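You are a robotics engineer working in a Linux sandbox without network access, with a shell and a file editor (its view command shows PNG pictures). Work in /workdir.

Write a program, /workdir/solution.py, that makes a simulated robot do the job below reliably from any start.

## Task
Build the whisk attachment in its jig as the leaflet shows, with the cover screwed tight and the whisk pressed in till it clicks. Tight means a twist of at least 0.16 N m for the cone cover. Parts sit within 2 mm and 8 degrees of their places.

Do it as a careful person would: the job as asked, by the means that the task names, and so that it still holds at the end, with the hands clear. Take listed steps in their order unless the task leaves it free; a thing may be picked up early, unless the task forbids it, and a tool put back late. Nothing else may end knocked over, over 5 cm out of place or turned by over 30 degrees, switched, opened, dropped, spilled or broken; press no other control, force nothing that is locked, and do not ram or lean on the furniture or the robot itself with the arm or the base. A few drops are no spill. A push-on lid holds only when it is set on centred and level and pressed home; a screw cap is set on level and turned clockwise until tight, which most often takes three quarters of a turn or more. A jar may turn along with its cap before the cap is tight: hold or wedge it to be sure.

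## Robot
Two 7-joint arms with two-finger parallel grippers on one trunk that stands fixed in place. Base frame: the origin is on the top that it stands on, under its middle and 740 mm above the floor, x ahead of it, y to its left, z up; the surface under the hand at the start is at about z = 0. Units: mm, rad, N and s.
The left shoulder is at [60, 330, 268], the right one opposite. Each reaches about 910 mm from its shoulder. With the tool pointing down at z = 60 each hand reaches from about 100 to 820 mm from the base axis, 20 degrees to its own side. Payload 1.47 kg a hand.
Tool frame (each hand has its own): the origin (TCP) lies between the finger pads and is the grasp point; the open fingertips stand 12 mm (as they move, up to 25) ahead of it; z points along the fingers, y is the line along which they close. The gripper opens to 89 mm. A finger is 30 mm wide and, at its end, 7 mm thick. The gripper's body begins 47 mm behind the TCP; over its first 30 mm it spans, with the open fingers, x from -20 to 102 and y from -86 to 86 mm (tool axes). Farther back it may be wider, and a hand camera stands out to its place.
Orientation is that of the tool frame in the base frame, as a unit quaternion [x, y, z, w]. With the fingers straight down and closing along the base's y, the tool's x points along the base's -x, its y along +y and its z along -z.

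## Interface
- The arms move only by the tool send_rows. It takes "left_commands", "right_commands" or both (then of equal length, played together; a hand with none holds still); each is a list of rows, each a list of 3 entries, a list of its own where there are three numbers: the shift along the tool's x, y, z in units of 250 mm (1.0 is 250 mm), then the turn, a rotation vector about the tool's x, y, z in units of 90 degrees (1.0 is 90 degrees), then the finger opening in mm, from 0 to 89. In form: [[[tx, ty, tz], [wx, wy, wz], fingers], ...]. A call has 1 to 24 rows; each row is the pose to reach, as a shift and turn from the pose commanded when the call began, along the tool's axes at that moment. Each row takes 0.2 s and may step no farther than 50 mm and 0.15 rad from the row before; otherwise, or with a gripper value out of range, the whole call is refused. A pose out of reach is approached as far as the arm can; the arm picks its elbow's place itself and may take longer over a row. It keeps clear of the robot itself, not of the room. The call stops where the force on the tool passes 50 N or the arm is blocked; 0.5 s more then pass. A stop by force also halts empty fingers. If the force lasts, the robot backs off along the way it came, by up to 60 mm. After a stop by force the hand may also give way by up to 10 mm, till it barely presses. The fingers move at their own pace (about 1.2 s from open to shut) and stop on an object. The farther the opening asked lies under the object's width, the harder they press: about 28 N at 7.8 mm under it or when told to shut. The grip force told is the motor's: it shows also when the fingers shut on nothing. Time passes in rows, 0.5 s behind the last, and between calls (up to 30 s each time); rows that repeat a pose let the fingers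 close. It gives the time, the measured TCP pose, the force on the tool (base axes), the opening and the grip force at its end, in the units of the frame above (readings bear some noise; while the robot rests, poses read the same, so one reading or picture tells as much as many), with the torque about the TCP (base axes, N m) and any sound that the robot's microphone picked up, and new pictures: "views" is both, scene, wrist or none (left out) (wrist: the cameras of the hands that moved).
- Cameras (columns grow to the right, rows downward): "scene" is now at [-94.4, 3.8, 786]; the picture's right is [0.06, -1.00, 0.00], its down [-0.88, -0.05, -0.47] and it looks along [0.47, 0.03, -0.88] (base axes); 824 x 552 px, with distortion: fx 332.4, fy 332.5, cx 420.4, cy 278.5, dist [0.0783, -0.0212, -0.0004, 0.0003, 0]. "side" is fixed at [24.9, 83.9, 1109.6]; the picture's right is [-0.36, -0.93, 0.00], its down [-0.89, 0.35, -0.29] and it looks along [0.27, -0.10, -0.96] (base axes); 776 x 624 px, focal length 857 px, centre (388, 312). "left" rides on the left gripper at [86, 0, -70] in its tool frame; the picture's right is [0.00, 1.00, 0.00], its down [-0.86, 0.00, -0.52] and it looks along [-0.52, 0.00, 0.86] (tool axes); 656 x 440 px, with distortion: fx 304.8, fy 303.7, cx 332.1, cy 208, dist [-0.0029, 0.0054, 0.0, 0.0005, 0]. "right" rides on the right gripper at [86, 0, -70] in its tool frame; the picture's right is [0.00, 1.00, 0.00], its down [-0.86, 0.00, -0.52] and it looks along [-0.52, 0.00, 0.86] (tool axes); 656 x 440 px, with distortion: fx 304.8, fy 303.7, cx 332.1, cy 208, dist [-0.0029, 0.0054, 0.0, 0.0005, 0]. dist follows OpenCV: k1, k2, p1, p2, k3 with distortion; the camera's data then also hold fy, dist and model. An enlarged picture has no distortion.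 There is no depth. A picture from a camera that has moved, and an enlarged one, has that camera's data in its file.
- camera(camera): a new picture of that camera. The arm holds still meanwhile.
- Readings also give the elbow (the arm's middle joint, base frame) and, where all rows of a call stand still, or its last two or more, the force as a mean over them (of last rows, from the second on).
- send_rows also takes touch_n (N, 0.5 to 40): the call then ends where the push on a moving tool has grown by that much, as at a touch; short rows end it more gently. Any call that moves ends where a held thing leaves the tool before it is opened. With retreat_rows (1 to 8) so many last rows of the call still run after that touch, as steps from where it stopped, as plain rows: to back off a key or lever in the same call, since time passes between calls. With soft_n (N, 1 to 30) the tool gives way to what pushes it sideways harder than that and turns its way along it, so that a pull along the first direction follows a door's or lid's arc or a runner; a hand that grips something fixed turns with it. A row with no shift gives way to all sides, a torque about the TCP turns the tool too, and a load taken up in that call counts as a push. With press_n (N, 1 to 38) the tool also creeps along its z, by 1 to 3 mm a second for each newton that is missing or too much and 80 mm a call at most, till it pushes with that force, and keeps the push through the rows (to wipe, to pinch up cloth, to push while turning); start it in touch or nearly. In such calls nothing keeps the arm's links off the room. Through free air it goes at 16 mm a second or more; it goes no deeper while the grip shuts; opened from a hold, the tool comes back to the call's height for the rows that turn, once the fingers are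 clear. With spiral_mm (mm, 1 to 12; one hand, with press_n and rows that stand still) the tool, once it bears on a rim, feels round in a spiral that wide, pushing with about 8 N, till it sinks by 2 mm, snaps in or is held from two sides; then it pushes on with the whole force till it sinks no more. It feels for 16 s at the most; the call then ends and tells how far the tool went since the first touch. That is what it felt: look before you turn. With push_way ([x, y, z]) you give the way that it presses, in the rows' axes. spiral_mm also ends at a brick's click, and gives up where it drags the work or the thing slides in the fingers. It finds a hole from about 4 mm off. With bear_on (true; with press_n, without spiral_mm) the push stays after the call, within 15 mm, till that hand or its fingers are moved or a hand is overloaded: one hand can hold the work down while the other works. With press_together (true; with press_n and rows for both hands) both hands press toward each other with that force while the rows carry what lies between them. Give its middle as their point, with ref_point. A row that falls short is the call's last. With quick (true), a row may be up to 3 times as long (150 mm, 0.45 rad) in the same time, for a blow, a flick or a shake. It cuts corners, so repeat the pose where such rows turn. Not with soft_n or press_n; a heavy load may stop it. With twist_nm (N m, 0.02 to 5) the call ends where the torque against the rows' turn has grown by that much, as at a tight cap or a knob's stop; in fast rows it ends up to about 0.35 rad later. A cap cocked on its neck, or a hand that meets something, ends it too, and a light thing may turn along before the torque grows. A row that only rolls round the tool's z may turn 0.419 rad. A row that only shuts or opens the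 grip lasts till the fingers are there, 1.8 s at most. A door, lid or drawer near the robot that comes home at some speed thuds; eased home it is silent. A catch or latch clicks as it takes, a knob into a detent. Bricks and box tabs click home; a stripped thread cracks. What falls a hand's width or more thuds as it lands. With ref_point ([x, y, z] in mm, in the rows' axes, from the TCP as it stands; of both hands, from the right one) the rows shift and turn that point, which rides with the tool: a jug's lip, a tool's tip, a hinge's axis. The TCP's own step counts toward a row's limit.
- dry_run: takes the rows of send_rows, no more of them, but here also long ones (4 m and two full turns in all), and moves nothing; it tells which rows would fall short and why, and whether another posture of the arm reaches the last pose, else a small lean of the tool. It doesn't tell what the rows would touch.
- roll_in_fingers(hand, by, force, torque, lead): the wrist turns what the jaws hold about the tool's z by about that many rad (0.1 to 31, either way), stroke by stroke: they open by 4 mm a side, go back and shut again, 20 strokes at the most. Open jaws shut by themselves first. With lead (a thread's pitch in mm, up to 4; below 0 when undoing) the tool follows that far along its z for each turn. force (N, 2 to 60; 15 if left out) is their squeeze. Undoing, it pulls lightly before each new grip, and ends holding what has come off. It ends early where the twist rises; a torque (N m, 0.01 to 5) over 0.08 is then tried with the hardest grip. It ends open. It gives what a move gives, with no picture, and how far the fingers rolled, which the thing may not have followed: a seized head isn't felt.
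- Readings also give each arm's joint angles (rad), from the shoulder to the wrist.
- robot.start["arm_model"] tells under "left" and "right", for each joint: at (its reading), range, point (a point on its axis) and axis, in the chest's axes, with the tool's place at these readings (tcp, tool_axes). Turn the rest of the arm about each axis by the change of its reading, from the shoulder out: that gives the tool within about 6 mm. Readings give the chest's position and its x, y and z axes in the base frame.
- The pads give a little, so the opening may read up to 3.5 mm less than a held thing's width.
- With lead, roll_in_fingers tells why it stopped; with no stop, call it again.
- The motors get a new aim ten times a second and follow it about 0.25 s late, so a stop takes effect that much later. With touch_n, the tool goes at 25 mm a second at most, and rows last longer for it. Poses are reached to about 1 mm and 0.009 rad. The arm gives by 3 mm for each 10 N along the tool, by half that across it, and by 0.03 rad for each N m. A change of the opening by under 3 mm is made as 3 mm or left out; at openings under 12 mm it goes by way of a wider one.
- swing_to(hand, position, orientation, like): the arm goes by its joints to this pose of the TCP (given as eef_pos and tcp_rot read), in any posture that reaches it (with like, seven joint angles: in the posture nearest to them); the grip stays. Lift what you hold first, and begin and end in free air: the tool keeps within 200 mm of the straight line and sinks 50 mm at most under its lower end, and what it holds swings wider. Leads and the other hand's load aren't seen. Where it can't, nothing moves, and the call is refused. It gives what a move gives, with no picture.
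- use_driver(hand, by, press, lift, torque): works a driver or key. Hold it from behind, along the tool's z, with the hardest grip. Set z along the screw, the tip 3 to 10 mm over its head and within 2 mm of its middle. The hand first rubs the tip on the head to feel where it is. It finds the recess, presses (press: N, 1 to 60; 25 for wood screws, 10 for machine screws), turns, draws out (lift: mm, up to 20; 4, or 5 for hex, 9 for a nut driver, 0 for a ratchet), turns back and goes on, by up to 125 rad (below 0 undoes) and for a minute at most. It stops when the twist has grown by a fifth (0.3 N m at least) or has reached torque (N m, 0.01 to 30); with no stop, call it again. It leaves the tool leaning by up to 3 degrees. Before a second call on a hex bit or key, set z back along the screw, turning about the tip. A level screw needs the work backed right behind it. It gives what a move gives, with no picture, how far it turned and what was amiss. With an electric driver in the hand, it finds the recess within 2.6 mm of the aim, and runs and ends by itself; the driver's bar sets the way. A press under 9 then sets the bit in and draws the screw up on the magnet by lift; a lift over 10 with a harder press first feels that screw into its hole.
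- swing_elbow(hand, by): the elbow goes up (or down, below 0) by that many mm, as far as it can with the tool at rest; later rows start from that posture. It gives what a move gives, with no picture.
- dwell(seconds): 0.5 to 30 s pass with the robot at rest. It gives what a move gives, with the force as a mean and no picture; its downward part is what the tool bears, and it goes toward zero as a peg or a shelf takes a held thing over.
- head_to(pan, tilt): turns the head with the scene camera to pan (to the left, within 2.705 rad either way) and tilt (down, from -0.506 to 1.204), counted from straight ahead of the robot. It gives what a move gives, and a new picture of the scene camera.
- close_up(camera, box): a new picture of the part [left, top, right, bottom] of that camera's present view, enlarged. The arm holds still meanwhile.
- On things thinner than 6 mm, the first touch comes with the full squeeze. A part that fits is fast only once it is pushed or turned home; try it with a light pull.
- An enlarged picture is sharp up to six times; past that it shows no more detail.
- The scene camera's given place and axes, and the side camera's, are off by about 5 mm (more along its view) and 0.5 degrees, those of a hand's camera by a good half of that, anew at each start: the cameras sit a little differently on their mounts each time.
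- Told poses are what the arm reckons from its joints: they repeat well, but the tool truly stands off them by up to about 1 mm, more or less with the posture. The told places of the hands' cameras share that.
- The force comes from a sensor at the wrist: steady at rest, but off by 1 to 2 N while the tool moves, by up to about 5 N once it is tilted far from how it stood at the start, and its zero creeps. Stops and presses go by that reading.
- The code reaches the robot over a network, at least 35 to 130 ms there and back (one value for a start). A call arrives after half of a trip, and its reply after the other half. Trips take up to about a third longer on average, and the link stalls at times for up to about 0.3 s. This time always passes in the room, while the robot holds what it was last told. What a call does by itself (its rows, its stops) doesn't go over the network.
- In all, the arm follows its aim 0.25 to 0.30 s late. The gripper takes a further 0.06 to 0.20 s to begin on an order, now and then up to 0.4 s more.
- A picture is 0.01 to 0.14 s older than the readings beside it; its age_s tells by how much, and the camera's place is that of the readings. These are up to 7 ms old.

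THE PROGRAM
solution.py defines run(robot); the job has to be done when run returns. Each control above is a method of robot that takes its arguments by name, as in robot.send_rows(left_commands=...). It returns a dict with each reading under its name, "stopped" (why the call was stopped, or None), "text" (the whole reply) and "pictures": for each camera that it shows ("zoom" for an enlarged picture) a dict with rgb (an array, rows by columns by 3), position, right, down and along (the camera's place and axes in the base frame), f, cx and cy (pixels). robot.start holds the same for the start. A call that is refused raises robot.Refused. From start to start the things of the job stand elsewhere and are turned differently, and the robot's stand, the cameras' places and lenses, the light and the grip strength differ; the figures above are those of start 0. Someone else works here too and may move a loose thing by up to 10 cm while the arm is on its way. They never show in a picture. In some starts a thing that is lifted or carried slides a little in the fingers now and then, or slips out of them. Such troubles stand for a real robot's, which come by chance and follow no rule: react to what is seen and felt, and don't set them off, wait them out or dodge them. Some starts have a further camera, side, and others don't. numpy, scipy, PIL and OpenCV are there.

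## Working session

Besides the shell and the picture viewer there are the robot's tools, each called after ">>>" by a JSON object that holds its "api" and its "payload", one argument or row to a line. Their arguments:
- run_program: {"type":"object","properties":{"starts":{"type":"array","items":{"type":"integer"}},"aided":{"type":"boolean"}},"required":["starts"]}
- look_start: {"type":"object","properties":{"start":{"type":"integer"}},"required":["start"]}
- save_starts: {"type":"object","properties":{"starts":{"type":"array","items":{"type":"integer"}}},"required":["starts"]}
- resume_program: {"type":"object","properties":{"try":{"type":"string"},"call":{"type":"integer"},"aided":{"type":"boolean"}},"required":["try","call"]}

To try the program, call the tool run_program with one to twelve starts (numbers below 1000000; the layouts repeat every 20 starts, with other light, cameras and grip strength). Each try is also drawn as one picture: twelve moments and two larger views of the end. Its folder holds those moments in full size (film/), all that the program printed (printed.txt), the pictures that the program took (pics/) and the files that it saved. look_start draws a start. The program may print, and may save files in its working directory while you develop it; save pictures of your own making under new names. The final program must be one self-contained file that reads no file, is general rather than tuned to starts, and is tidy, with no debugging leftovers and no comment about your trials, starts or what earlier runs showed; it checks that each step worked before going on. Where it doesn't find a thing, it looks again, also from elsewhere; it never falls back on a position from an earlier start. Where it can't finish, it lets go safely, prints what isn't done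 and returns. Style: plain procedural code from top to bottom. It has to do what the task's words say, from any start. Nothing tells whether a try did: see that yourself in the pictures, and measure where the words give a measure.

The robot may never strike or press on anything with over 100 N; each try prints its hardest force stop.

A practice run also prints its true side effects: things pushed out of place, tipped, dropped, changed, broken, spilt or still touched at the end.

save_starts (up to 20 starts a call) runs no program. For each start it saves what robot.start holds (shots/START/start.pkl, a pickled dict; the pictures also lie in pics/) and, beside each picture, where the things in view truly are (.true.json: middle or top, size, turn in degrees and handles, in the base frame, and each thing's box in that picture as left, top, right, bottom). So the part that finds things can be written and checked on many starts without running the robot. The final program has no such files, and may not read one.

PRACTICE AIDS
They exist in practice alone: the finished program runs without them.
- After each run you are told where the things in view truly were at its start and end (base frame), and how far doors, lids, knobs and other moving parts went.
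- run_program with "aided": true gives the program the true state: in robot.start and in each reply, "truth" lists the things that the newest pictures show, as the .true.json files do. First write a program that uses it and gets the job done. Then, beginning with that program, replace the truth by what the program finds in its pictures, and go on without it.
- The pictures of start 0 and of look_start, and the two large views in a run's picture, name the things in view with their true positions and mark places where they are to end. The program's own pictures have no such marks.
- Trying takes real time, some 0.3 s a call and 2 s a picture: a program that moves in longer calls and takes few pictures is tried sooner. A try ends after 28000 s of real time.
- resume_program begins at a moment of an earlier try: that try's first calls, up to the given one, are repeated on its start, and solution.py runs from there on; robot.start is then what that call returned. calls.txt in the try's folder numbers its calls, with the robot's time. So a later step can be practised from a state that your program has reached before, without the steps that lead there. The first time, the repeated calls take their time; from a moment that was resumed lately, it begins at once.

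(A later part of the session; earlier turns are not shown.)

View /workdir/tmp/m.jpg

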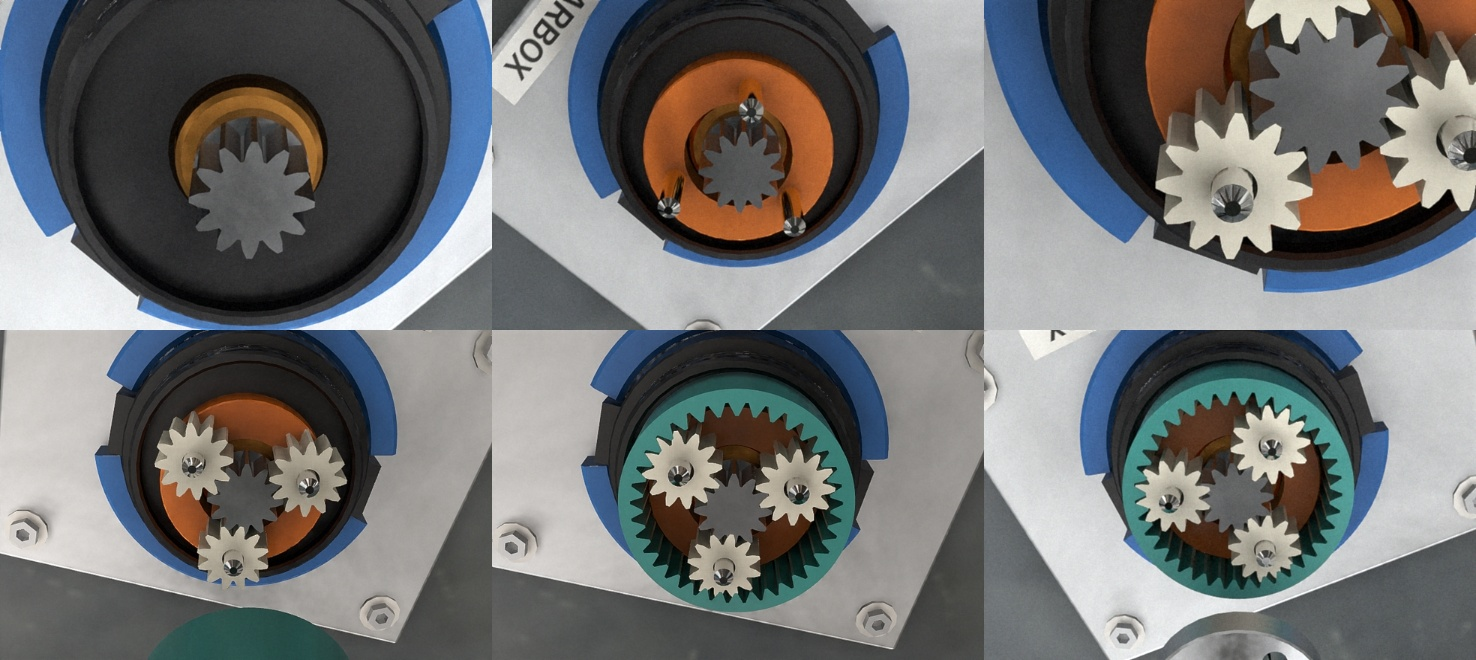

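View /workdir/runs/061_start287/film.png

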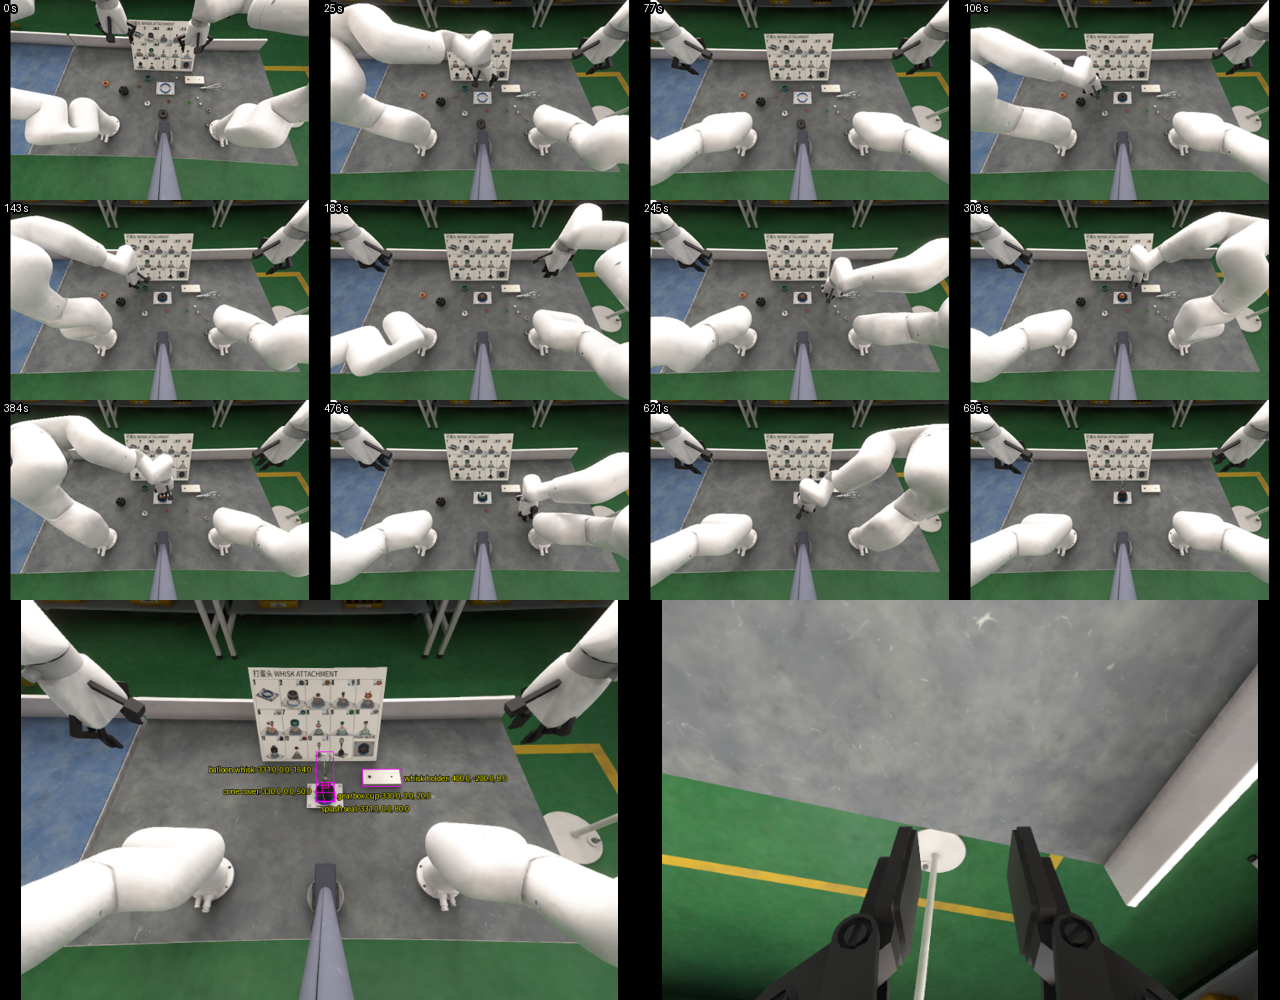

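```bash
cd /workdir; cmp solution.py runs/061_start292/solution.py && echo same; grep -n -E "open\(|pickle|truth|imwrite|time\.sleep|import |TIGHT|print\(" solution.py; echo; grep -n -i -E "\b(start [0-9]|trial|earlier|run [0-9]|debug|todo|layout|seed)" solution.py; echo; sed -n 1,26p solution.py; grep -n "didn't get to its place" -B32 -A4 solution.py
```

```text
same
6:import functools
7:import itertools
9:import cv2
10:import numpy as np
11:from scipy.spatial.transform import Rotation
1672:TIGHT = 0.23
1896:        if reading(hand, "wrist_torque")[2] - zero >= TIGHT:
2067:        print(f"The {wanted[0]} is found again.")
2086:            print(f"The {hand} hand isn't parked: {trouble}")
2089:    print("Not done: " + ", ".join(undone) if undone else "Done: the cover is tight and the whisk has clicked in.")
2100:            print(f"Looking again: {trouble}")

421:        def misses(trial):
422:            position, rotation = nudged(pose, trial, pivot)
425:        change = solve(lambda trial: weight * misses(trial), np.zeros(6), slack, change, pixels / 4)
1229:    def misses(trial):
1231:            weight * ((project(remounted(view, trial[:6]), points @ spin(trial[8]).T + [*trial[6:8], PLATE_TOP])

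"""Builds the whisk attachment in its jig, in the leaflet's order.

Units are mm, rad and N.  A part's pose is (position of the middle of its underside, rotation matrix).
A hand's pose is [x, y, z, yaw, lean]: at yaw 0 and lean 0 the fingers point down and the camera faces the robot.
"""
import functools
import itertools

import cv2
import numpy as np
from scipy.spatial.transform import Rotation

TURN = 2 * np.pi
QUARTER = TURN / 4
UP = np.array([0.0, 0.0, 1.0])

# ---------------------------------------------------------------- the parts

PLATE = (94.9, 122.9)
PLATE_TOP = 8.0
HOLDER_TOP = 16.0
PIN_CIRCLE = 13.2
PIN_SPOTS = [PIN_CIRCLE * np.array([np.cos(a), np.sin(a), 0]) for a in np.arange(3) * TURN / 3]


def toothed(count, flank, z):
770-        turns = np.array([turns[0], turns[0] * [1, 0], turns[1] * [1, 0], turns[1]])
771-    turned = np.r_[0, np.linalg.norm(np.diff(turns, axis=0), axis=1).cumsum()]
772-    length = np.hypot(np.ptp(radii), max(radii) * np.ptp(angles))
773-    count = int(max(length / step, turned[-1] / 0.125 / (1 - abs(delay)))) + 1
774-    progress = (np.linspace(0, 1, count + 1) - max(delay, 0)) / (1 - abs(delay)) * turned[-1]
775-    radii, angles, poses = (np.linspace(*pair, count + 1) for pair in (radii, angles, ends))
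776-    poses[:, 3] = np.interp(progress, turned, turns[:, 0]) + angles
777-    poses[:, 4] = np.interp(progress, turned, turns[:, 1])
778-    for pose, radius, angle in zip(poses, radii, angles):
779-        pose[:2] += SHOULDER[hand] + radius * spin(angle)[:2, 0] - wrist_spot(pose)
780-    return poses
781-
782-
783-def travel(robot, hand, goal, opening=None, rest=2):
784-    """Takes the hand to the goal over whatever stands between: high and brisk when empty, low when it carries."""
785-    held, blocks = state[hand]["held"], obstacles()
786-    width = reading(hand, "width") if held else max(reading(hand, "width"), opening or 0)
787-    poses = max((route(hand, goal, 30 if held else 40, delay) for delay in (0, 0.5, -0.5)),
788-                key=lambda poses: min(20, *(trunk_room(hand_points(pose, width, held)) for pose in poses)))
789-    floor = np.array([pose[2] + lift_needed(hand_points(pose, width, held), blocks, 14) for pose in poses])
790-    floor = floor + 12 if held else np.maximum(floor + 25, 105)
791-    floor = np.array([floor[max(k - 1, 0):k + 2].max() for k in range(len(floor))])
792-    steps = np.arange(len(poses))
793-    lowest = np.maximum(poses[0, 2] - 14 * steps, goal[2] - 22 * steps[::-1]) if held else poses[:, 2]
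794-    poses[:, 2] = np.maximum(floor, lowest)
795-    stopped = move(robot, hand, [*poses, goal], opening, rest=rest, step=46)
796-    if stopped:
797-        raise Trouble(stopped)
798-    if np.abs((here(hand) - goal) * [1, 1, 1, 100, 100]).max() > 1.5:
799-        move(robot, hand, [goal], rest=rest)
800-    if np.abs((here(hand) - goal) * [1, 1, 1, 100, 100]).max() > 4:
801-        state[hand]["out of reach"].append(goal)
802:        raise Trouble("the arm didn't get to its place")
803-
804-
805-def ruled_out(hand, goal):
806-    return any(np.abs((goal - pose) * [1, 1, 0, 50, 50]).max() < 4 for pose in state[hand]["out of reach"])
```

```bash
cd /workdir; grep -n -E "^\s*#" solution.py | cut -c1-150; for r in runs/055_start24[5-9] runs/056_start26[0-2]; do awk '/>> screw_cover/{f=1} f&&/press=5|press_n/{last=$0} />> take/{if(f&&last){print FILENAME, last; exit}}' $r/log.txt | cut -c1-190; done; sed -n 55,100p runs/061_start287/calls.txt | tr '\n' ';'
```

```text
17:# ---------------------------------------------------------------- the parts
60:# profile: (radius, height) round the section; rims: those of its corners that show as circles (all, if left out);
61:# sides: those of its edges that show as outlines; lines: further edges; fallen: all that, if it differs from the
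62:# side; folds: turns that look alike (0: round); bulk: (radius, top) of stacked cylinders that hold it; corners:
63:# those of its section that it can rest on, where these cylinders are too coarse.
100:# usual: how well its edges agree with a picture from afar, standing and fallen; colour: its brightness, redness and
101:# blueness against the bench; slants: the angles of its axis over level at which it can rest when it doesn't stand.
117:# width: across the fingers; hold: the fingertips' height on it when it stands; waists: (height, width) where it is
118:# taken when it doesn't; squeeze: how far a soft part is pressed; seat: its underside's height when fitted; release:
119:# that height when it is let go, where the fingers need room; thread: that height before it is screwed down.
301:# ---------------------------------------------------------------- measuring in pictures
500:# ---------------------------------------------------------------- moving
509:# What the program knows: the last readings; for each hand its commanded pose and opening, its camera's error,
510:# the jig as it sees it and what it holds; the loose things on the bench; the parts fitted so far.
649:# ---------------------------------------------------------------- keeping clear of things
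651:# Joint angles for the parked hand: with the elbow out of the head camera's view, and ready for work.
837:# ---------------------------------------------------------------- finding things
1314:# ---------------------------------------------------------------- taking things and putting them down
1668:# ---------------------------------------------------------------- fitting the parts
2002:# ---------------------------------------------------------------- the job
runs/055_start245/log.txt [260] send r 466.7 409.6 -155.6 56.6 y-139.0 l-0.0 F -1.3 -1.5 4.2 T 0.3 q 0.4 0.1 0.1 2.5 -0.0 0.5 -0.2 g 28.0 w 58.8 press=5 
runs/055_start246/log.txt [289] send l 538.5 380.4 -100.8 56.1 y119.6 l0.1 F -2.0 1.0 5.0 T 0.27 q 1.0 0.5 -0.1 2.0 0.0 0.7 -0.2 g 27.2 w 58.3 press=5 
runs/055_start247/log.txt [366] send l 672.7 330.3 -1.2 56.6 y124.1 l0.1 F -3.2 3.5 7.6 T 0.2 q 0.3 0.2 0.6 2.4 -0.2 0.6 0.0 g 26.9 w 58.3 press=5 
runs/055_start248/log.txt [253] send l 412.7 380.3 49.6 56.9 y133.2 l-0.0 F -3.4 1.4 5.9 T 0.23 q 0.5 0.2 0.2 2.4 -0.1 0.6 -0.0 g 27.4 w 58.3 press=5 
runs/055_start249/log.txt [253] send r 411.8 410.0 -156.1 56.2 y-134.7 l-0.0 F -1.7 -1.8 6.0 T 0.24 q 0.3 0.1 0.2 2.5 -0.0 0.5 -0.3 g 24.9 w 58.5 press=5 
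runs/056_start260/log.txt [295] send r 540.3 379.7 -50.0 56.5 y-123.1 l-0.1 F -2.7 -3.0 7.3 T 0.25 q 0.2 0.2 0.5 2.4 -0.2 0.6 -0.2 g 27.7 w 58.0 press=5 
runs/056_start261/log.txt [255] send l 444.4 380.2 49.8 56.6 y134.4 l0.0 F -4.0 1.7 8.0 T 0.23 q 0.3 0.2 0.4 2.4 -0.1 0.6 0.0 g 27.2 w 58.8 press=5 
runs/056_start262/log.txt [277] send l 509.6 380.1 -1.2 55.8 y126.1 l0.2 F -2.2 1.9 4.8 T 0.26 q 0.5 0.3 0.3 2.3 -0.1 0.6 -0.0 g 27.5 w 58.7 press=5 
55 116.5 s close_up;56 116.9 s close_up;57 117.3 s close_up;58 117.7 s close_up;59 118.0 s close_up;60 118.4 s close_up;61 121.0 s swing_to;62 123.3 s swing_to;63 143.2 s send_rows;64 143.3 s close_up;65 144.5 s send_rows;66 145.5 s send_rows;67 147.2 s send_rows;68 148.7 s send_rows;69 150.4 s send_rows;70 153.3 s send_rows;71 153.5 s close_up;72 153.6 s close_up;73 155.8 s send_rows;74 157.3 s send_rows;75 158.6 s send_rows;76 159.7 s send_rows;77 160.8 s send_rows;78 162.4 s send_rows;79 162.6 s close_up;80 167.0 s send_rows;81 167.1 s dry_run;82 172.2 s send_rows;83 174.6 s send_rows;84 175.5 s send_rows;85 177.9 s swing_to;86 183.2 s send_rows;87 185.3 s send_rows;88 187.3 s swing_to;89 188.4 s head_to;90 188.6 s close_up;91 188.9 s close_up;92 189.3 s close_up;93 189.6 s close_up;94 190.0 s close_up;95 190.4 s close_up;96 192.9 s swing_to;97 195.2 s swing_to;98 205.8 s dry_run;99 210.9 s send_rows;100 213.8 s send_rows;
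```

>>> {"api": "run_program", "payload": {
  "starts": [294,295,296,297,298,299,300,301,303,306,307,312]
}}

```text
start 294: the program ran to its end; ended at 1051 s after 461 calls; force stops 0; side effects: none; picture: runs/062_start294/film.png
truly, at the start (base frame, mm): gearbox cup middle [176.0, 250.0, 12.0], turned 146.0 degrees; wide bush middle [181.0, 58.0, 4.0], turned 45.0 degrees; sun pinion middle [128.0, -9.0, 15.0], turned -111.0 degrees; planet carrier middle [81.0, 36.0, 11.0], turned -174.0 degrees; planet gear middle [389.0, 21.0, 5.0], turned -18.0 degrees; planet gear middle [159.0, -194.0, 5.0], turned -16.0 degrees; planet gear middle [196.0, -138.0, 5.0], turned -69.0 degrees; ring gear middle [244.0, 337.0, 9.0], turned 73.0 degrees; output spindle middle [243.0, 118.0, 20.0], turned 85.0 degrees; spacer middle [134.0, 51.0, 4.0], turned 23.0 degrees; spindle bearing middle [100.0, -183.0, 4.0], turned 157.0 degrees; cone cover middle [368.0, 287.0, 26.0], turned 89.0 degrees; splash seal middle [352.0, 104.0, 4.0], turned 125.0 degrees; balloon whisk middle [389.0, -48.0, 15.0], turned -2.0 degrees; leaflet middle [527.0, 32.0, 133.0], turned -91.0 degrees; whisk holder middle [350.0, -200.0, 8.0], turned -90.0 degrees
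truly, at the end (base frame, mm): gearbox cup middle [280.0, 0.0, 20.0], turned 89.0 degrees; wide bush middle [280.0, 0.0, 28.0], turned 36.0 degrees; sun pinion middle [280.0, 0.0, 32.0], turned 8.0 degrees; planet carrier middle [280.0, 0.0, 40.0], turned -17.0 degrees; planet gear middle [267.0, -3.0, 42.0], turned 41.0 degrees; planet gear middle [289.0, -10.0, 42.0], turned 34.0 degrees; planet gear middle [284.0, 12.0, 42.0], turned -15.0 degrees; ring gear middle [280.0, 0.0, 38.0], turned 113.0 degrees; output spindle middle [280.0, -1.0, 67.0], turned 103.0 degrees; spacer middle [281.0, -1.0, 59.0], turned -24.0 degrees; spindle bearing middle [280.0, 0.0, 67.0], turned -154.0 degrees; cone cover middle [280.0, 0.0, 50.0], turned 104.0 degrees; splash seal middle [280.0, -1.0, 80.0], turned 125.0 degrees; balloon whisk middle [280.0, -1.0, 154.0], turned -36.0 degrees; whisk holder middle [350.0, -200.0, 8.0], turned -90.0 degrees
Looking again: the carrier isn't where it was seen
Done: the cover is tight and the whisk has clicked in.

start 295: the program ran to its end; ended at 556 s after 314 calls; force stops 0; side effects: none; picture: runs/062_start295/film.png
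truly, at the start (base frame, mm): gearbox cup middle [351.0, 101.0, 12.0], turned 154.0 degrees; wide bush middle [145.0, 89.0, 4.0], turned -46.0 degrees; sun pinion middle [271.0, -238.0, 15.0], turned 42.0 degrees; planet carrier middle [200.0, 250.0, 11.0], turned 133.0 degrees; planet gear middle [301.0, -139.0, 5.0], turned 143.0 degrees; planet gear middle [471.0, -60.0, 5.0], turned -102.0 degrees; planet gear middle [346.0, -167.0, 5.0], turned 151.0 degrees; ring gear middle [222.0, -60.0, 9.0], turned 168.0 degrees; output spindle middle [379.0, -334.0, 20.0], turned 61.0 degrees; spacer middle [277.0, 17.0, 4.0], turned -161.0 degrees; spindle bearing middle [263.0, -353.0, 4.0], turned -143.0 degrees; cone cover middle [336.0, 288.0, 26.0], turned -143.0 degrees; splash seal middle [331.0, 206.0, 4.0], turned -157.0 degrees; balloon whisk middle [480.0, -424.0, 15.0], turned 44.0 degrees; leaflet middle [623.0, -76.0, 133.0], turned -87.0 degrees; whisk holder middle [450.0, -250.0, 8.0], turned -90.0 degrees
truly, at the end (base frame, mm): gearbox cup middle [380.0, -50.0, 20.0], turned 89.0 degrees; wide bush middle [380.0, -50.0, 28.0], turned -57.0 degrees; sun pinion middle [380.0, -50.0, 32.0], turned 36.0 degrees; planet carrier middle [380.0, -50.0, 40.0], turned -179.0 degrees; planet gear middle [368.0, -44.0, 42.0], turned 87.0 degrees; planet gear middle [391.0, -43.0, 42.0], turned -90.0 degrees; planet gear middle [380.0, -63.0, 42.0], turned 146.0 degrees; ring gear middle [380.0, -50.0, 38.0], turned 160.0 degrees; output spindle middle [380.0, -50.0, 67.0], turned 60.0 degrees; spacer middle [380.0, -50.0, 59.0], turned -154.0 degrees; spindle bearing middle [380.0, -50.0, 67.0], turned -136.0 degrees; cone cover middle [380.0, -50.0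, 50.0], turned -134.0 degrees; splash seal middle [380.0, -50.0, 80.0], turned -165.0 degrees; balloon whisk middle [380.0, -50.0, 154.0], turned -96.0 degrees; whisk holder middle [450.0, -250.0, 8.0], turned -90.0 degrees
Done: the cover is tight and the whisk has clicked in.

start 296: the program ran to its end; ended at 635 s after 354 calls; force stops 0; side effects: none; picture: runs/062_start296/film.png
truly, at the start (base frame, mm): gearbox cup middle [265.0, -36.0, 12.0], turned 15.0 degrees; wide bush middle [96.0, 48.0, 4.0], turned 72.0 degrees; sun pinion middle [474.0, -211.0, 15.0], turned 65.0 degrees; planet carrier middle [299.0, 303.0, 11.0], turned 46.0 degrees; planet gear middle [173.0, 252.0, 5.0], turned -61.0 degrees; planet gear middle [356.0, -45.0, 5.0], turned -104.0 degrees; planet gear middle [420.0, -265.0, 5.0], turned -93.0 degrees; ring gear middle [271.0, 474.0, 9.0], turned -54.0 degrees; output spindle middle [164.0, 87.0, 20.0], turned -17.0 degrees; spacer middle [242.0, 55.0, 4.0], turned -122.0 degrees; spindle bearing middle [227.0, -311.0, 4.0], turned 111.0 degrees; cone cover middle [250.0, 230.0, 26.0], turned 2.0 degrees; splash seal middle [379.0, 150.0, 4.0], turned -144.0 degrees; balloon whisk middle [267.0, -202.0, 16.0], turned -156.0 degrees; whisk holder middle [400.0, -150.0, 8.0], turned -90.0 degrees; leaflet middle [566.0, 77.0, 133.0], turned -90.0 degrees
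truly, at the end (base frame, mm): gearbox cup middle [330.0, 50.0, 20.0], turned -91.0 degrees; wide bush middle [330.0, 50.0, 28.0], turned -84.0 degrees; sun pinion middle [330.0, 50.0, 32.0], turned 69.0 degrees; planet carrier middle [330.0, 50.0, 40.0], turned 142.0 degrees; planet gear middle [343.0, 47.0, 42.0], turned -67.0 degrees; planet gear middle [325.0, 62.0, 42.0], turned -133.0 degrees; planet gear middle [322.0, 39.0, 42.0], turned -88.0 degrees; ring gear middle [330.0, 50.0, 38.0], turned -78.0 degrees; output spindle middle [331.0, 49.0, 67.0], turned 21.0 degrees; spacer middle [331.0, 49.0, 59.0], turned -132.0 degrees; spindle bearing middle [331.0, 50.0, 67.0], turned 6.0 degrees; cone cover middle [330.0, 50.0, 50.0], turned 13.0 degrees; splash seal middle [330.0, 50.0, 80.0], turned -137.0 degrees; balloon whisk middle [331.0, 49.0, 154.0], turned 92.0 degrees; whisk holder middle [400.0, -150.0, 8.0], turned -90.0 degrees
Looking again: the carrier isn't where it was seen
Done: the cover is tight and the whisk has clicked in.

start 297: the program ran to its end; ended at 3779 s after 1036 calls; force stops 0; side effects: none; picture: runs/062_start297/film.png
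truly, at the start (base frame, mm): gearbox cup middle [117.0, 220.0, 12.0], turned 23.0 degrees; wide bush middle [68.0, -115.0, 4.0], turned -134.0 degrees; sun pinion middle [114.0, -167.0, 15.0], turned 31.0 degrees; planet carrier middle [148.0, -116.0, 11.0], turned 151.0 degrees; planet gear middle [296.0, -166.0, 5.0], turned -114.0 degrees; planet gear middle [188.0, -311.0, 5.0], turned 165.0 degrees; planet gear middle [224.0, -185.0, 5.0], turned 171.0 degrees; ring gear middle [367.0, 117.0, 9.0], turned 139.0 degrees; output spindle middle [205.0, -368.0, 20.0], turned -79.0 degrees; spacer middle [267.0, 84.0, 4.0], turned -75.0 degrees; spindle bearing middle [367.0, -7.0, 4.0], turned -140.0 degrees; cone cover middle [257.0, 185.0, 26.0], turned 74.0 degrees; splash seal middle [362.0, 273.0, 4.0], turned -91.0 degrees; balloon whisk middle [364.0, -7.0, 23.0], turned 123.0 degrees; leaflet middle [524.0, -30.0, 133.0], turned -90.0 degrees; whisk holder middle [350.0, -250.0, 8.0], turned -90.0 degrees
truly, at the end (base frame, mm): gearbox cup middle [280.0, -50.0, 20.0], turned 90.0 degrees; wide bush middle [-23.0, -112.0, 4.0], turned -140.0 degrees; sun pinion middle [114.0, -167.0, 15.0], turned 31.0 degrees; planet carrier middle [335.0, -400.0, 11.0], turned 47.0 degrees; planet gear middle [296.0, -166.0, 5.0], turned -114.0 degrees; planet gear middle [188.0, -311.0, 5.0], turned 165.0 degrees; planet gear middle [224.0, -185.0, 5.0], turned 171.0 degrees; ring gear middle [367.0, 117.0, 9.0], turned 139.0 degrees; output spindle middle [205.0, -368.0, 20.0], turned -79.0 degrees; spacer middle [267.0, 84.0, 4.0], turned -75.0 degrees; spindle bearing middle [360.0, 199.0, 4.0], turned -79.0 degrees; cone cover middle [257.0, 185.0, 26.0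], turned 74.0 degrees; splash seal middle [362.0, 273.0, 4.0], turned -91.0 degrees; balloon whisk middle [432.0, 326.0, 15.0], turned 34.0 degrees; whisk holder middle [350.0, -250.0, 8.0], turned -90.0 degrees
Looking again: the bush isn't where it was seen
The bush is found again.
Looking again: the bush isn't where it was seen
The bush is found again.
Looking again: no hand reaches the bush
The bush is found again.
Looking again: the bush isn't where it was seen
Looking again: the bush is nowhere to be seen
The bush is found again.
Looking again: no hand reaches the bush
Looking again: the bush is nowhere to be seen
The bush is found again.
Looking again: no hand reaches the bush
Looking again: the bush is nowhere to be seen
The bush is found again.
Looking again: no hand reaches the bush
Looking again: the bush is nowhere to be seen
The bush is found again.
Looking again: no hand reaches the bush
Looking again: the bush is nowhere to be seen
The bush is found again.
Looking again: no hand reaches the bush
Not done: fit the bush, fit the sun pinion, fit the carrier, fit the planet, fit the planet, fit the planet, fit the ring gear, fit the spindle, fit the spacer, fit the bearing, fit the cover, fit the seal, fit the whisk, screw the cover tight, click the whisk in

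start 298: the program ran to its end; ended at 530 s after 308 calls; force stops 0; side effects: none; picture: runs/062_start298/film.png
truly, at the start (base frame, mm): gearbox cup middle [436.0, 118.0, 12.0], turned -160.0 degrees; wide bush middle [340.0, -185.0, 4.0], turned 43.0 degrees; sun pinion middle [456.0, -92.0, 15.0], turned -46.0 degrees; planet carrier middle [346.0, 117.0, 11.0], turned 64.0 degrees; planet gear middle [201.0, 77.0, 5.0], turned -55.0 degrees; planet gear middle [265.0, 22.0, 5.0], turned 112.0 degrees; planet gear middle [376.0, -123.0, 5.0], turned 91.0 degrees; ring gear middle [320.0, 397.0, 9.0], turned 143.0 degrees; output spindle middle [276.0, -100.0, 20.0], turned 86.0 degrees; spacer middle [230.0, -47.0, 4.0], turned -106.0 degrees; spindle bearing middle [490.0, -10.0, 4.0], turned -85.0 degrees; cone cover middle [298.0, 235.0, 26.0], turned -150.0 degrees; splash seal middle [282.0, 61.0, 4.0], turned 25.0 degrees; balloon whisk middle [265.0, -365.0, 15.0], turned -106.0 degrees; whisk holder middle [450.0, -200.0, 8.0], turned -90.0 degrees; leaflet middle [628.0, 17.0, 133.0], turned -89.0 degrees
truly, at the end (base frame, mm): gearbox cup middle [380.0, 0.0, 20.0], turned -91.0 degrees; wide bush middle [380.0, 0.0, 28.0], turned 44.0 degrees; sun pinion middle [380.0, 0.0, 32.0], turned -52.0 degrees; planet carrier middle [380.0, -1.0, 40.0], turned 59.0 degrees; planet gear middle [380.0, -14.0, 42.0], turned -40.0 degrees; planet gear middle [392.0, 6.0, 42.0], turned 169.0 degrees; planet gear middle [369.0, 6.0, 42.0], turned 137.0 degrees; ring gear middle [380.0, -1.0, 38.0], turned 144.0 degrees; output spindle middle [380.0, 0.0, 67.0], turned 58.0 degrees; spacer middle [380.0, 0.0, 59.0], turned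 -103.0 degrees; spindle bearing middle [380.0, 0.0, 67.0], turned -77.0 degrees; cone cover middle [380.0, 0.0, 50.0], turned -143.0 degrees; splash seal middle [380.0, -1.0, 80.0], turned 35.0 degrees; balloon whisk middle [380.0, 0.0, 154.0], turned -92.0 degrees; whisk holder middle [450.0, -200.0, 8.0], turned -90.0 degrees
Done: the cover is tight and the whisk has clicked in.

start 299: the program ran to its end; ended at 610 s after 348 calls; force stops 0; side effects: none; picture: runs/062_start299/film.png
truly, at the start (base frame, mm): gearbox cup middle [206.0, 20.0, 12.0], turned 58.0 degrees; wide bush middle [290.0, 299.0, 4.0], turned 14.0 degrees; sun pinion middle [123.0, -88.0, 15.0], turned 79.0 degrees; planet carrier middle [419.0, 163.0, 11.0], turned -106.0 degrees; planet gear middle [281.0, 78.0, 5.0], turned -92.0 degrees; planet gear middle [299.0, -26.0, 5.0], turned -31.0 degrees; planet gear middle [298.0, 39.0, 5.0], turned -43.0 degrees; ring gear middle [358.0, 89.0, 9.0], turned -105.0 degrees; output spindle middle [335.0, -107.0, 20.0], turned 77.0 degrees; spacer middle [220.0, -124.0, 4.0], turned 155.0 degrees; spindle bearing middle [182.0, -54.0, 4.0], turned -18.0 degrees; cone cover middle [206.0, 338.0, 26.0], turned -10.0 degrees; splash seal middle [186.0, 219.0, 4.0], turned 119.0 degrees; balloon whisk middle [148.0, -229.0, 16.0], turned -172.0 degrees; whisk holder middle [450.0, -200.0, 8.0], turned -90.0 degrees; leaflet middle [615.0, -13.0, 133.0], turned -94.0 degrees
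truly, at the end (base frame, mm): gearbox cup middle [380.0, 0.0, 20.0], turned 89.0 degrees; wide bush middle [380.0, 0.0, 28.0], turned 14.0 degrees; sun pinion middle [380.0, 0.0, 32.0], turned 26.0 degrees; planet carrier middle [381.0, 0.0, 40.0], turned -104.0 degrees; planet gear middle [371.0, -10.0, 42.0], turned -111.0 degrees; planet gear middle [377.0, 13.0, 42.0], turned -25.0 degrees; planet gear middle [394.0, -4.0, 42.0], turned -35.0 degrees; ring gear middle [381.0, 0.0, 38.0], turned -111.0 degrees; output spindle middle [381.0, 0.0, 67.0], turned 137.0 degrees; spacer middle [381.0, 1.0, 59.0], turned 164.0 degrees; spindle bearing middle [381.0, 0.0, 67.0], turned -24.0 degrees; cone cover middle [380.0, 0.0, 50.0], turned -95.0 degrees; splash seal middle [380.0, 0.0, 80.0], turned 78.0 degrees; balloon whisk middle [381.0, 0.0, 154.0], turned 53.0 degrees; whisk holder middle [450.0, -200.0, 8.0], turned -90.0 degrees
Done: the cover is tight and the whisk has clicked in.

start 300: the program ran to its end; ended at 697 s after 381 calls; force stops 0; side effects: none; picture: runs/062_start300/film.png
truly, at the start (base frame, mm): gearbox cup middle [160.0, -28.0, 12.0], turned -45.0 degrees; wide bush middle [462.0, 75.0, 4.0], turned -163.0 degrees; sun pinion middle [327.0, -235.0, 15.0], turned -82.0 degrees; planet carrier middle [359.0, 106.0, 11.0], turned -119.0 degrees; planet gear middle [468.0, -50.0, 5.0], turned -40.0 degrees; planet gear middle [296.0, -136.0, 5.0], turned 113.0 degrees; planet gear middle [281.0, 22.0, 5.0], turned 93.0 degrees; ring gear middle [319.0, 199.0, 9.0], turned -178.0 degrees; output spindle middle [414.0, -417.0, 20.0], turned -125.0 degrees; spacer middle [372.0, -224.0, 4.0], turned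 25.0 degrees; spindle bearing middle [235.0, -124.0, 4.0], turned -3.0 degrees; cone cover middle [225.0, 302.0, 26.0], turned -8.0 degrees; splash seal middle [335.0, 258.0, 4.0], turned -2.0 degrees; balloon whisk middle [539.0, -338.0, 16.0], turned 64.0 degrees; leaflet middle [626.0, -1.0, 133.0], turned -92.0 degrees; whisk holder middle [450.0, -250.0, 8.0], turned -90.0 degrees
truly, at the end (base frame, mm): gearbox cup middle [380.0, -50.0, 20.0], turned -89.0 degrees; wide bush middle [380.0, -50.0, 28.0], turned -157.0 degrees; sun pinion middle [380.0, -50.0, 32.0], turned -112.0 degrees; planet carrier middle [379.0, -50.0, 40.0], turned -107.0 degrees; planet gear middle [376.0, -37.0, 42.0], turned -31.0 degrees; planet gear middle [392.0, -54.0, 42.0], turned 67.0 degrees; planet gear middle [369.0, -59.0, 42.0], turned 73.0 degrees; ring gear middle [379.0, -50.0, 38.0], turned 179.0 degrees; output spindle middle [379.0, -50.0, 67.0], turned -107.0 degrees; spacer middle [379.0, -51.0, 59.0], turned 29.0 degrees; spindle bearing middle [379.0, -50.0, 67.0], turned 9.0 degrees; cone cover middle [380.0, -50.0, 50.0], turned -64.0 degrees; splash seal middle [379.0, -50.0, 80.0], turned -5.0 degrees; balloon whisk middle [379.0, -50.0, 154.0], turned -75.0 degrees; whisk holder middle [450.0, -250.0, 8.0], turned -90.0 degrees
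Looking again: the sun pinion isn't where it was seen
Done: the cover is tight and the whisk has clicked in.

start 301: the program ran to its end; ended at 549 s after 317 calls; force stops 0; side effects: none; picture: runs/062_start301/film.png
truly, at the start (base frame, mm): gearbox cup middle [362.0, 392.0, 12.0], turned 92.0 degrees; wide bush middle [269.0, 265.0, 4.0], turned 97.0 degrees; sun pinion middle [277.0, -167.0, 15.0], turned -82.0 degrees; planet carrier middle [450.0, 150.0, 11.0], turned 101.0 degrees; planet gear middle [277.0, 204.0, 5.0], turned -96.0 degrees; planet gear middle [286.0, 149.0, 5.0], turned -78.0 degrees; planet gear middle [327.0, 172.0, 5.0], turned -171.0 degrees; ring gear middle [474.0, 73.0, 9.0], turned 127.0 degrees; output spindle middle [146.0, 172.0, 20.0], turned 132.0 degrees; spacer middle [292.0, -28.0, 4.0], turned 6.0 degrees; spindle bearing middle [287.0, 52.0, 4.0], turned -168.0 degrees; cone cover middle [341.0, 226.0, 26.0], turned 2.0 degrees; splash seal middle [185.0, -17.0, 4.0], turned -27.0 degrees; balloon whisk middle [459.0, -19.0, 15.0], turned 106.0 degrees; leaflet middle [624.0, 70.0, 133.0], turned -90.0 degrees; whisk holder middle [450.0, -150.0, 8.0], turned -90.0 degrees
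truly, at the end (base frame, mm): gearbox cup middle [380.0, 50.0, 20.0], turned 91.0 degrees; wide bush middle [380.0, 50.0, 28.0], turned 97.0 degrees; sun pinion middle [381.0, 50.0, 32.0], turned -84.0 degrees; planet carrier middle [380.0, 51.0, 40.0], turned 111.0 degrees; planet gear middle [368.0, 46.0, 42.0], turned -45.0 degrees; planet gear middle [390.0, 42.0, 42.0], turned -106.0 degrees; planet gear middle [382.0, 64.0, 42.0], turned 122.0 degrees; ring gear middle [381.0, 51.0, 38.0], turned 129.0 degrees; output spindle middle [380.0, 51.0, 67.0], turned 112.0 degrees; spacer middle [380.0, 51.0, 59.0], turned 5.0 degrees; spindle bearing middle [380.0, 51.0, 67.0], turned -164.0 degrees; cone cover middle [380.0, 50.0, 50.0], turned 15.0 degrees; splash seal middle [380.0, 51.0, 80.0], turned -39.0 degrees; balloon whisk middle [380.0, 51.0, 154.0], turned 95.0 degrees
Done: the cover is tight and the whisk has clicked in.

start 303: the program ran to its end; ended at 717 s after 391 calls; force stops 0; side effects: none; picture: runs/062_start303/film.png
truly, at the start (base frame, mm): gearbox cup middle [149.0, 206.0, 12.0], turned 130.0 degrees; wide bush middle [355.0, 203.0, 4.0], turned -149.0 degrees; sun pinion middle [187.0, -11.0, 15.0], turned 89.0 degrees; planet carrier middle [271.0, -147.0, 11.0], turned -33.0 degrees; planet gear middle [199.0, 41.0, 5.0], turned -129.0 degrees; planet gear middle [336.0, 118.0, 5.0], turned 177.0 degrees; planet gear middle [215.0, -174.0, 5.0], turned -29.0 degrees; ring gear middle [289.0, 234.0, 9.0], turned 97.0 degrees; output spindle middle [255.0, 154.0, 20.0], turned 115.0 degrees; spacer middle [380.0, -15.0, 4.0], turned -27.0 degrees; spindle bearing middle [137.0, -262.0, 4.0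], turned 167.0 degrees; cone cover middle [97.0, 53.0, 26.0], turned -169.0 degrees; splash seal middle [375.0, 295.0, 4.0], turned -77.0 degrees; balloon whisk middle [322.0, 59.0, 21.0], turned -180.0 degrees; leaflet middle [533.0, 25.0, 133.0], turned -91.0 degrees; whisk holder middle [350.0, -200.0, 8.0], turned -90.0 degrees
truly, at the end (base frame, mm): gearbox cup middle [280.0, 1.0, 20.0], turned 89.0 degrees; wide bush middle [280.0, 1.0, 28.0], turned -144.0 degrees; sun pinion middle [280.0, 1.0, 32.0], turned 95.0 degrees; planet carrier middle [280.0, 1.0, 40.0], turned -39.0 degrees; planet gear middle [289.0, 11.0, 42.0], turned -134.0 degrees; planet gear middle [267.0, 3.0, 42.0], turned -136.0 degrees; planet gear middle [286.0, -12.0, 42.0], turned -19.0 degrees; ring gear middle [280.0, 1.0, 38.0], turned 96.0 degrees; output spindle middle [281.0, 1.0, 67.0], turned 80.0 degrees; spacer middle [281.0, 1.0, 59.0], turned -3.0 degrees; spindle bearing middle [281.0, 1.0, 67.0], turned 105.0 degrees; cone cover middle [280.0, 1.0, 50.0], turned -25.0 degrees; splash seal middle [281.0, 1.0, 80.0], turned -74.0 degrees; balloon whisk middle [281.0, 1.0, 154.0], turned -78.0 degrees; whisk holder middle [350.0, -200.0, 8.0], turned -90.0 degrees
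Looking again: the fingers didn't get down to the bearing
Looking again: row 1 steps farther than a row can; nothing moved
Looking again: the cover isn't where it was seen
Done: the cover is tight and the whisk has clicked in.

start 306: the program ran to its end; ended at 791 s after 392 calls; force stops 0; side effects: none; picture: runs/062_start306/film.png
truly, at the start (base frame, mm): gearbox cup middle [463.0, -12.0, 12.0], turned -10.0 degrees; wide bush middle [330.0, 74.0, 4.0], turned -147.0 degrees; sun pinion middle [335.0, -328.0, 15.0], turned -140.0 degrees; planet carrier middle [290.0, 163.0, 11.0], turned 115.0 degrees; planet gear middle [266.0, -223.0, 5.0], turned -23.0 degrees; planet gear middle [133.0, -233.0, 5.0], turned -29.0 degrees; planet gear middle [522.0, -315.0, 5.0], turned -168.0 degrees; ring gear middle [433.0, 254.0, 9.0], turned -4.0 degrees; output spindle middle [471.0, -91.0, 20.0], turned -23.0 degrees; spacer middle [127.0, -47.0, 4.0], turned -160.0 degrees; spindle bearing middle [388.0, -430.0, 4.0], turned -160.0 degrees; cone cover middle [472.0, 161.0, 26.0], turned 19.0 degrees; splash seal middle [219.0, 55.0, 4.0], turned -59.0 degrees; balloon whisk middle [308.0, -145.0, 15.0], turned -162.0 degrees; whisk holder middle [450.0, -300.0, 8.0], turned -90.0 degrees; leaflet middle [624.0, -80.0, 133.0], turned -90.0 degrees
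truly, at the end (base frame, mm): gearbox cup middle [380.0, -100.0, 20.0], turned -89.0 degrees; wide bush middle [380.0, -100.0, 28.0], turned -82.0 degrees; sun pinion middle [380.0, -100.0, 32.0], turned -140.0 degrees; planet carrier middle [379.0, -100.0, 40.0], turned 125.0 degrees; planet gear middle [378.0, -87.0, 42.0], turned -30.0 degrees; planet gear middle [368.0, -108.0, 42.0], turned 23.0 degrees; planet gear middle [392.0, -106.0, 42.0], turned 53.0 degrees; ring gear middle [380.0, -100.0, 38.0], turned -4.0 degrees; output spindle middle [379.0, -100.0, 67.0], turned 6.0 degrees; spacer middle [379.0, -100.0, 59.0], turned -103.0 degrees; spindle bearing middle [379.0, -100.0, 67.0], turned -158.0 degrees; cone cover middle [380.0, -100.0, 50.0], turned 38.0 degrees; splash seal middle [379.0, -101.0, 80.0], turned -66.0 degrees; balloon whisk middle [379.0, -100.0, 154.0], turned -146.0 degrees; whisk holder middle [450.0, -300.0, 8.0], turned -90.0 degrees
Looking again: the bush isn't where it was seen
Looking again: the spindle slipped out of the fingers
Looking again: the spacer slipped out of the fingers
Done: the cover is tight and the whisk has clicked in.

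start 307: the program ran to its end; ended at 669 s after 353 calls; force stops 0; side effects: none; picture: runs/062_start307/film.png
truly, at the start (base frame, mm): gearbox cup middle [144.0, 9.0, 12.0], turned -132.0 degrees; wide bush middle [345.0, 181.0, 4.0], turned 10.0 degrees; sun pinion middle [81.0, -252.0, 15.0], turned -54.0 degrees; planet carrier middle [352.0, 411.0, 11.0], turned 175.0 degrees; planet gear middle [223.0, -229.0, 5.0], turned 69.0 degrees; planet gear middle [264.0, -214.0, 5.0], turned -78.0 degrees; planet gear middle [416.0, -77.0, 5.0], turned -66.0 degrees; ring gear middle [407.0, 124.0, 9.0], turned -4.0 degrees; output spindle middle [214.0, 114.0, 20.0], turned 85.0 degrees; spacer middle [233.0, -161.0, 4.0], turned -36.0 degrees; spindle bearing middle [181.0, -277.0, 4.0], turned -35.0 degrees; cone cover middle [297.0, 278.0, 26.0], turned 100.0 degrees; splash seal middle [235.0, -25.0, 4.0], turned -90.0 degrees; balloon whisk middle [343.0, -308.0, 15.0], turned 20.0 degrees; whisk holder middle [400.0, -200.0, 8.0], turned -90.0 degrees; leaflet middle [574.0, 20.0, 133.0], turned -90.0 degrees
truly, at the end (base frame, mm): gearbox cup middle [330.0, 0.0, 20.0], turned -91.0 degrees; wide bush middle [330.0, 0.0, 28.0], turned 21.0 degrees; sun pinion middle [330.0, 0.0, 32.0], turned 21.0 degrees; planet carrier middle [330.0, 0.0, 40.0], turned 171.0 degrees; planet gear middle [328.0, -13.0, 42.0], turned 111.0 degrees; planet gear middle [320.0, 8.0, 42.0], turned -46.0 degrees; planet gear middle [343.0, 5.0, 42.0], turned -54.0 degrees; ring gear middle [330.0, 0.0, 38.0], turned -9.0 degrees; output spindle middle [330.0, 0.0, 67.0], turned 51.0 degrees; spacer middle [331.0, 0.0, 59.0], turned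 -34.0 degrees; spindle bearing middle [330.0, 0.0, 67.0], turned 51.0 degrees; cone cover middle [330.0, 0.0, 50.0], turned 109.0 degrees; splash seal middle [331.0, 0.0, 80.0], turned -80.0 degrees; balloon whisk middle [330.0, 0.0, 154.0], turned -87.0 degrees; whisk holder middle [400.0, -200.0, 8.0], turned -90.0 degrees
Done: the cover is tight and the whisk has clicked in.

start 312: the program ran to its end; ended at 694 s after 374 calls; force stops 0; side effects: none; picture: runs/062_start312/film.png
truly, at the start (base frame, mm): gearbox cup middle [290.0, 112.0, 12.0], turned -129.0 degrees; wide bush middle [273.0, 13.0, 4.0], turned -151.0 degrees; sun pinion middle [510.0, -397.0, 15.0], turned -166.0 degrees; planet carrier middle [221.0, -61.0, 11.0], turned 153.0 degrees; planet gear middle [411.0, -258.0, 5.0], turned -155.0 degrees; planet gear middle [191.0, -284.0, 5.0], turned 169.0 degrees; planet gear middle [289.0, -328.0, 5.0], turned 124.0 degrees; ring gear middle [127.0, 82.0, 9.0], turned 70.0 degrees; output spindle middle [501.0, -182.0, 20.0], turned 6.0 degrees; spacer middle [457.0, -6.0, 4.0], turned 16.0 degrees; spindle bearing middle [301.0, -102.0, 4.0], turned -113.0 degrees; cone cover middle [363.0, -317.0, 26.0], turned -172.0 degrees; splash seal middle [387.0, -41.0, 4.0], turned 16.0 degrees; balloon whisk middle [282.0, -184.0, 17.0], turned 153.0 degrees; whisk holder middle [450.0, -350.0, 8.0], turned -90.0 degrees; leaflet middle [633.0, -43.0, 133.0], turned -90.0 degrees
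truly, at the end (base frame, mm): gearbox cup middle [380.0, -150.0, 20.0], turned -91.0 degrees; wide bush middle [380.0, -150.0, 28.0], turned -144.0 degrees; sun pinion middle [380.0, -150.0, 32.0], turned 37.0 degrees; planet carrier middle [380.0, -151.0, 40.0], turned 156.0 degrees; planet gear middle [394.0, -149.0, 42.0], turned -150.0 degrees; planet gear middle [375.0, -163.0, 42.0], turned -61.0 degrees; planet gear middle [373.0, -140.0, 42.0], turned -177.0 degrees; ring gear middle [380.0, -150.0, 38.0], turned 114.0 degrees; output spindle middle [381.0, -151.0, 67.0], turned 35.0 degrees; spacer middle [381.0, -151.0, 59.0], turned 20.0 degrees; spindle bearing middle [381.0, -150.0, 67.0], turned -151.0 degrees; cone cover middle [380.0, -150.0, 50.0], turned -160.0 degrees; splash seal middle [380.0, -151.0, 80.0], turned 24.0 degrees; balloon whisk middle [381.0, -151.0, 154.0], turned -63.0 degrees; whisk holder middle [450.0, -350.0, 8.0], turned -90.0 degrees
Looking again: the sun pinion isn't where it was seen
Done: the cover is tight and the whisk has clicked in.
```

```bash
cd /workdir; cmp solution.py runs/062_start312/solution.py && echo same
```

```text
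same
```

View /workdir/runs/062_start297/film.png

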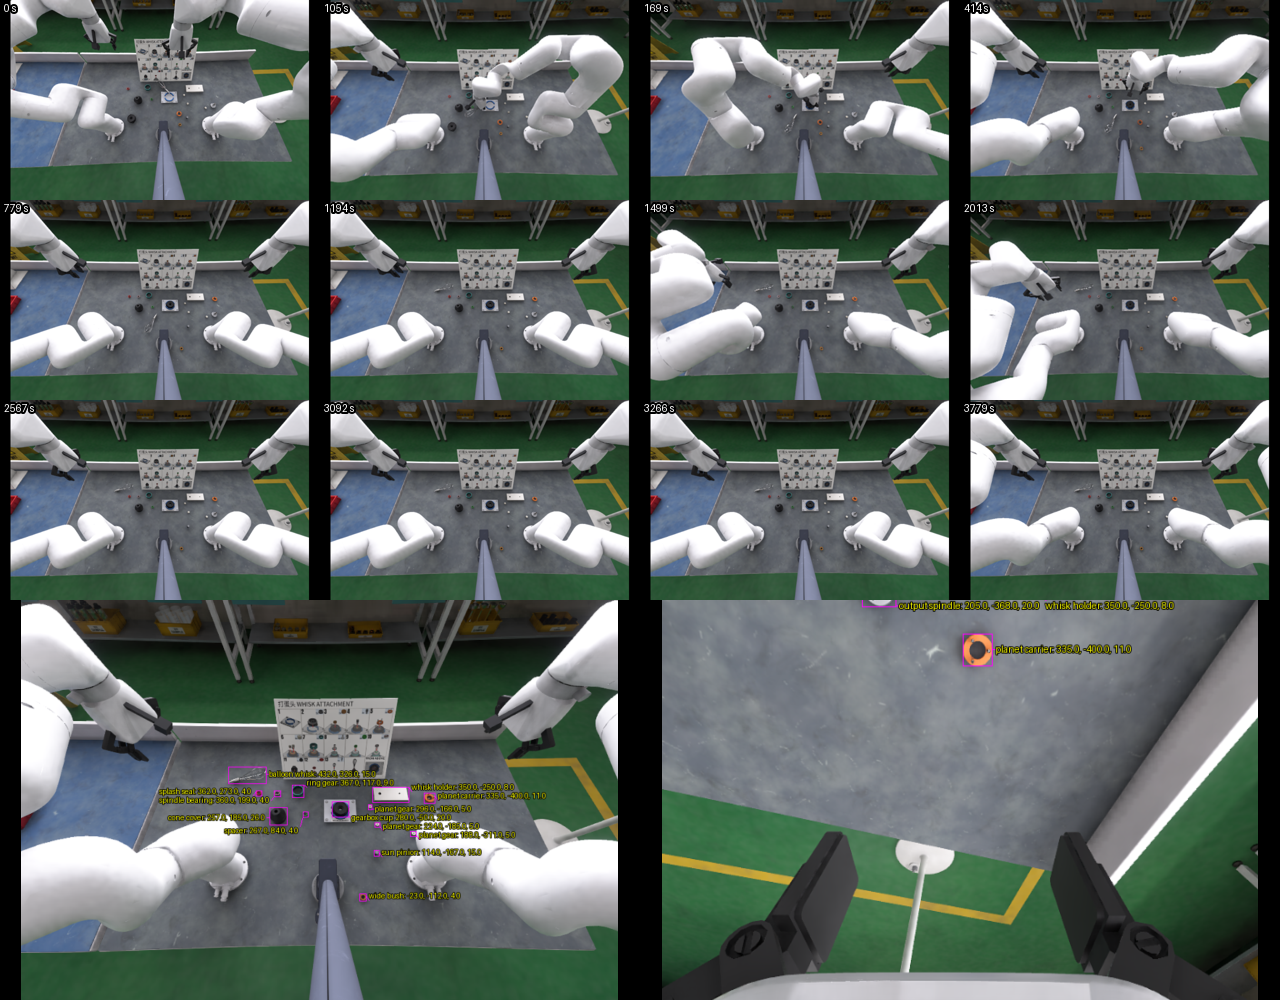

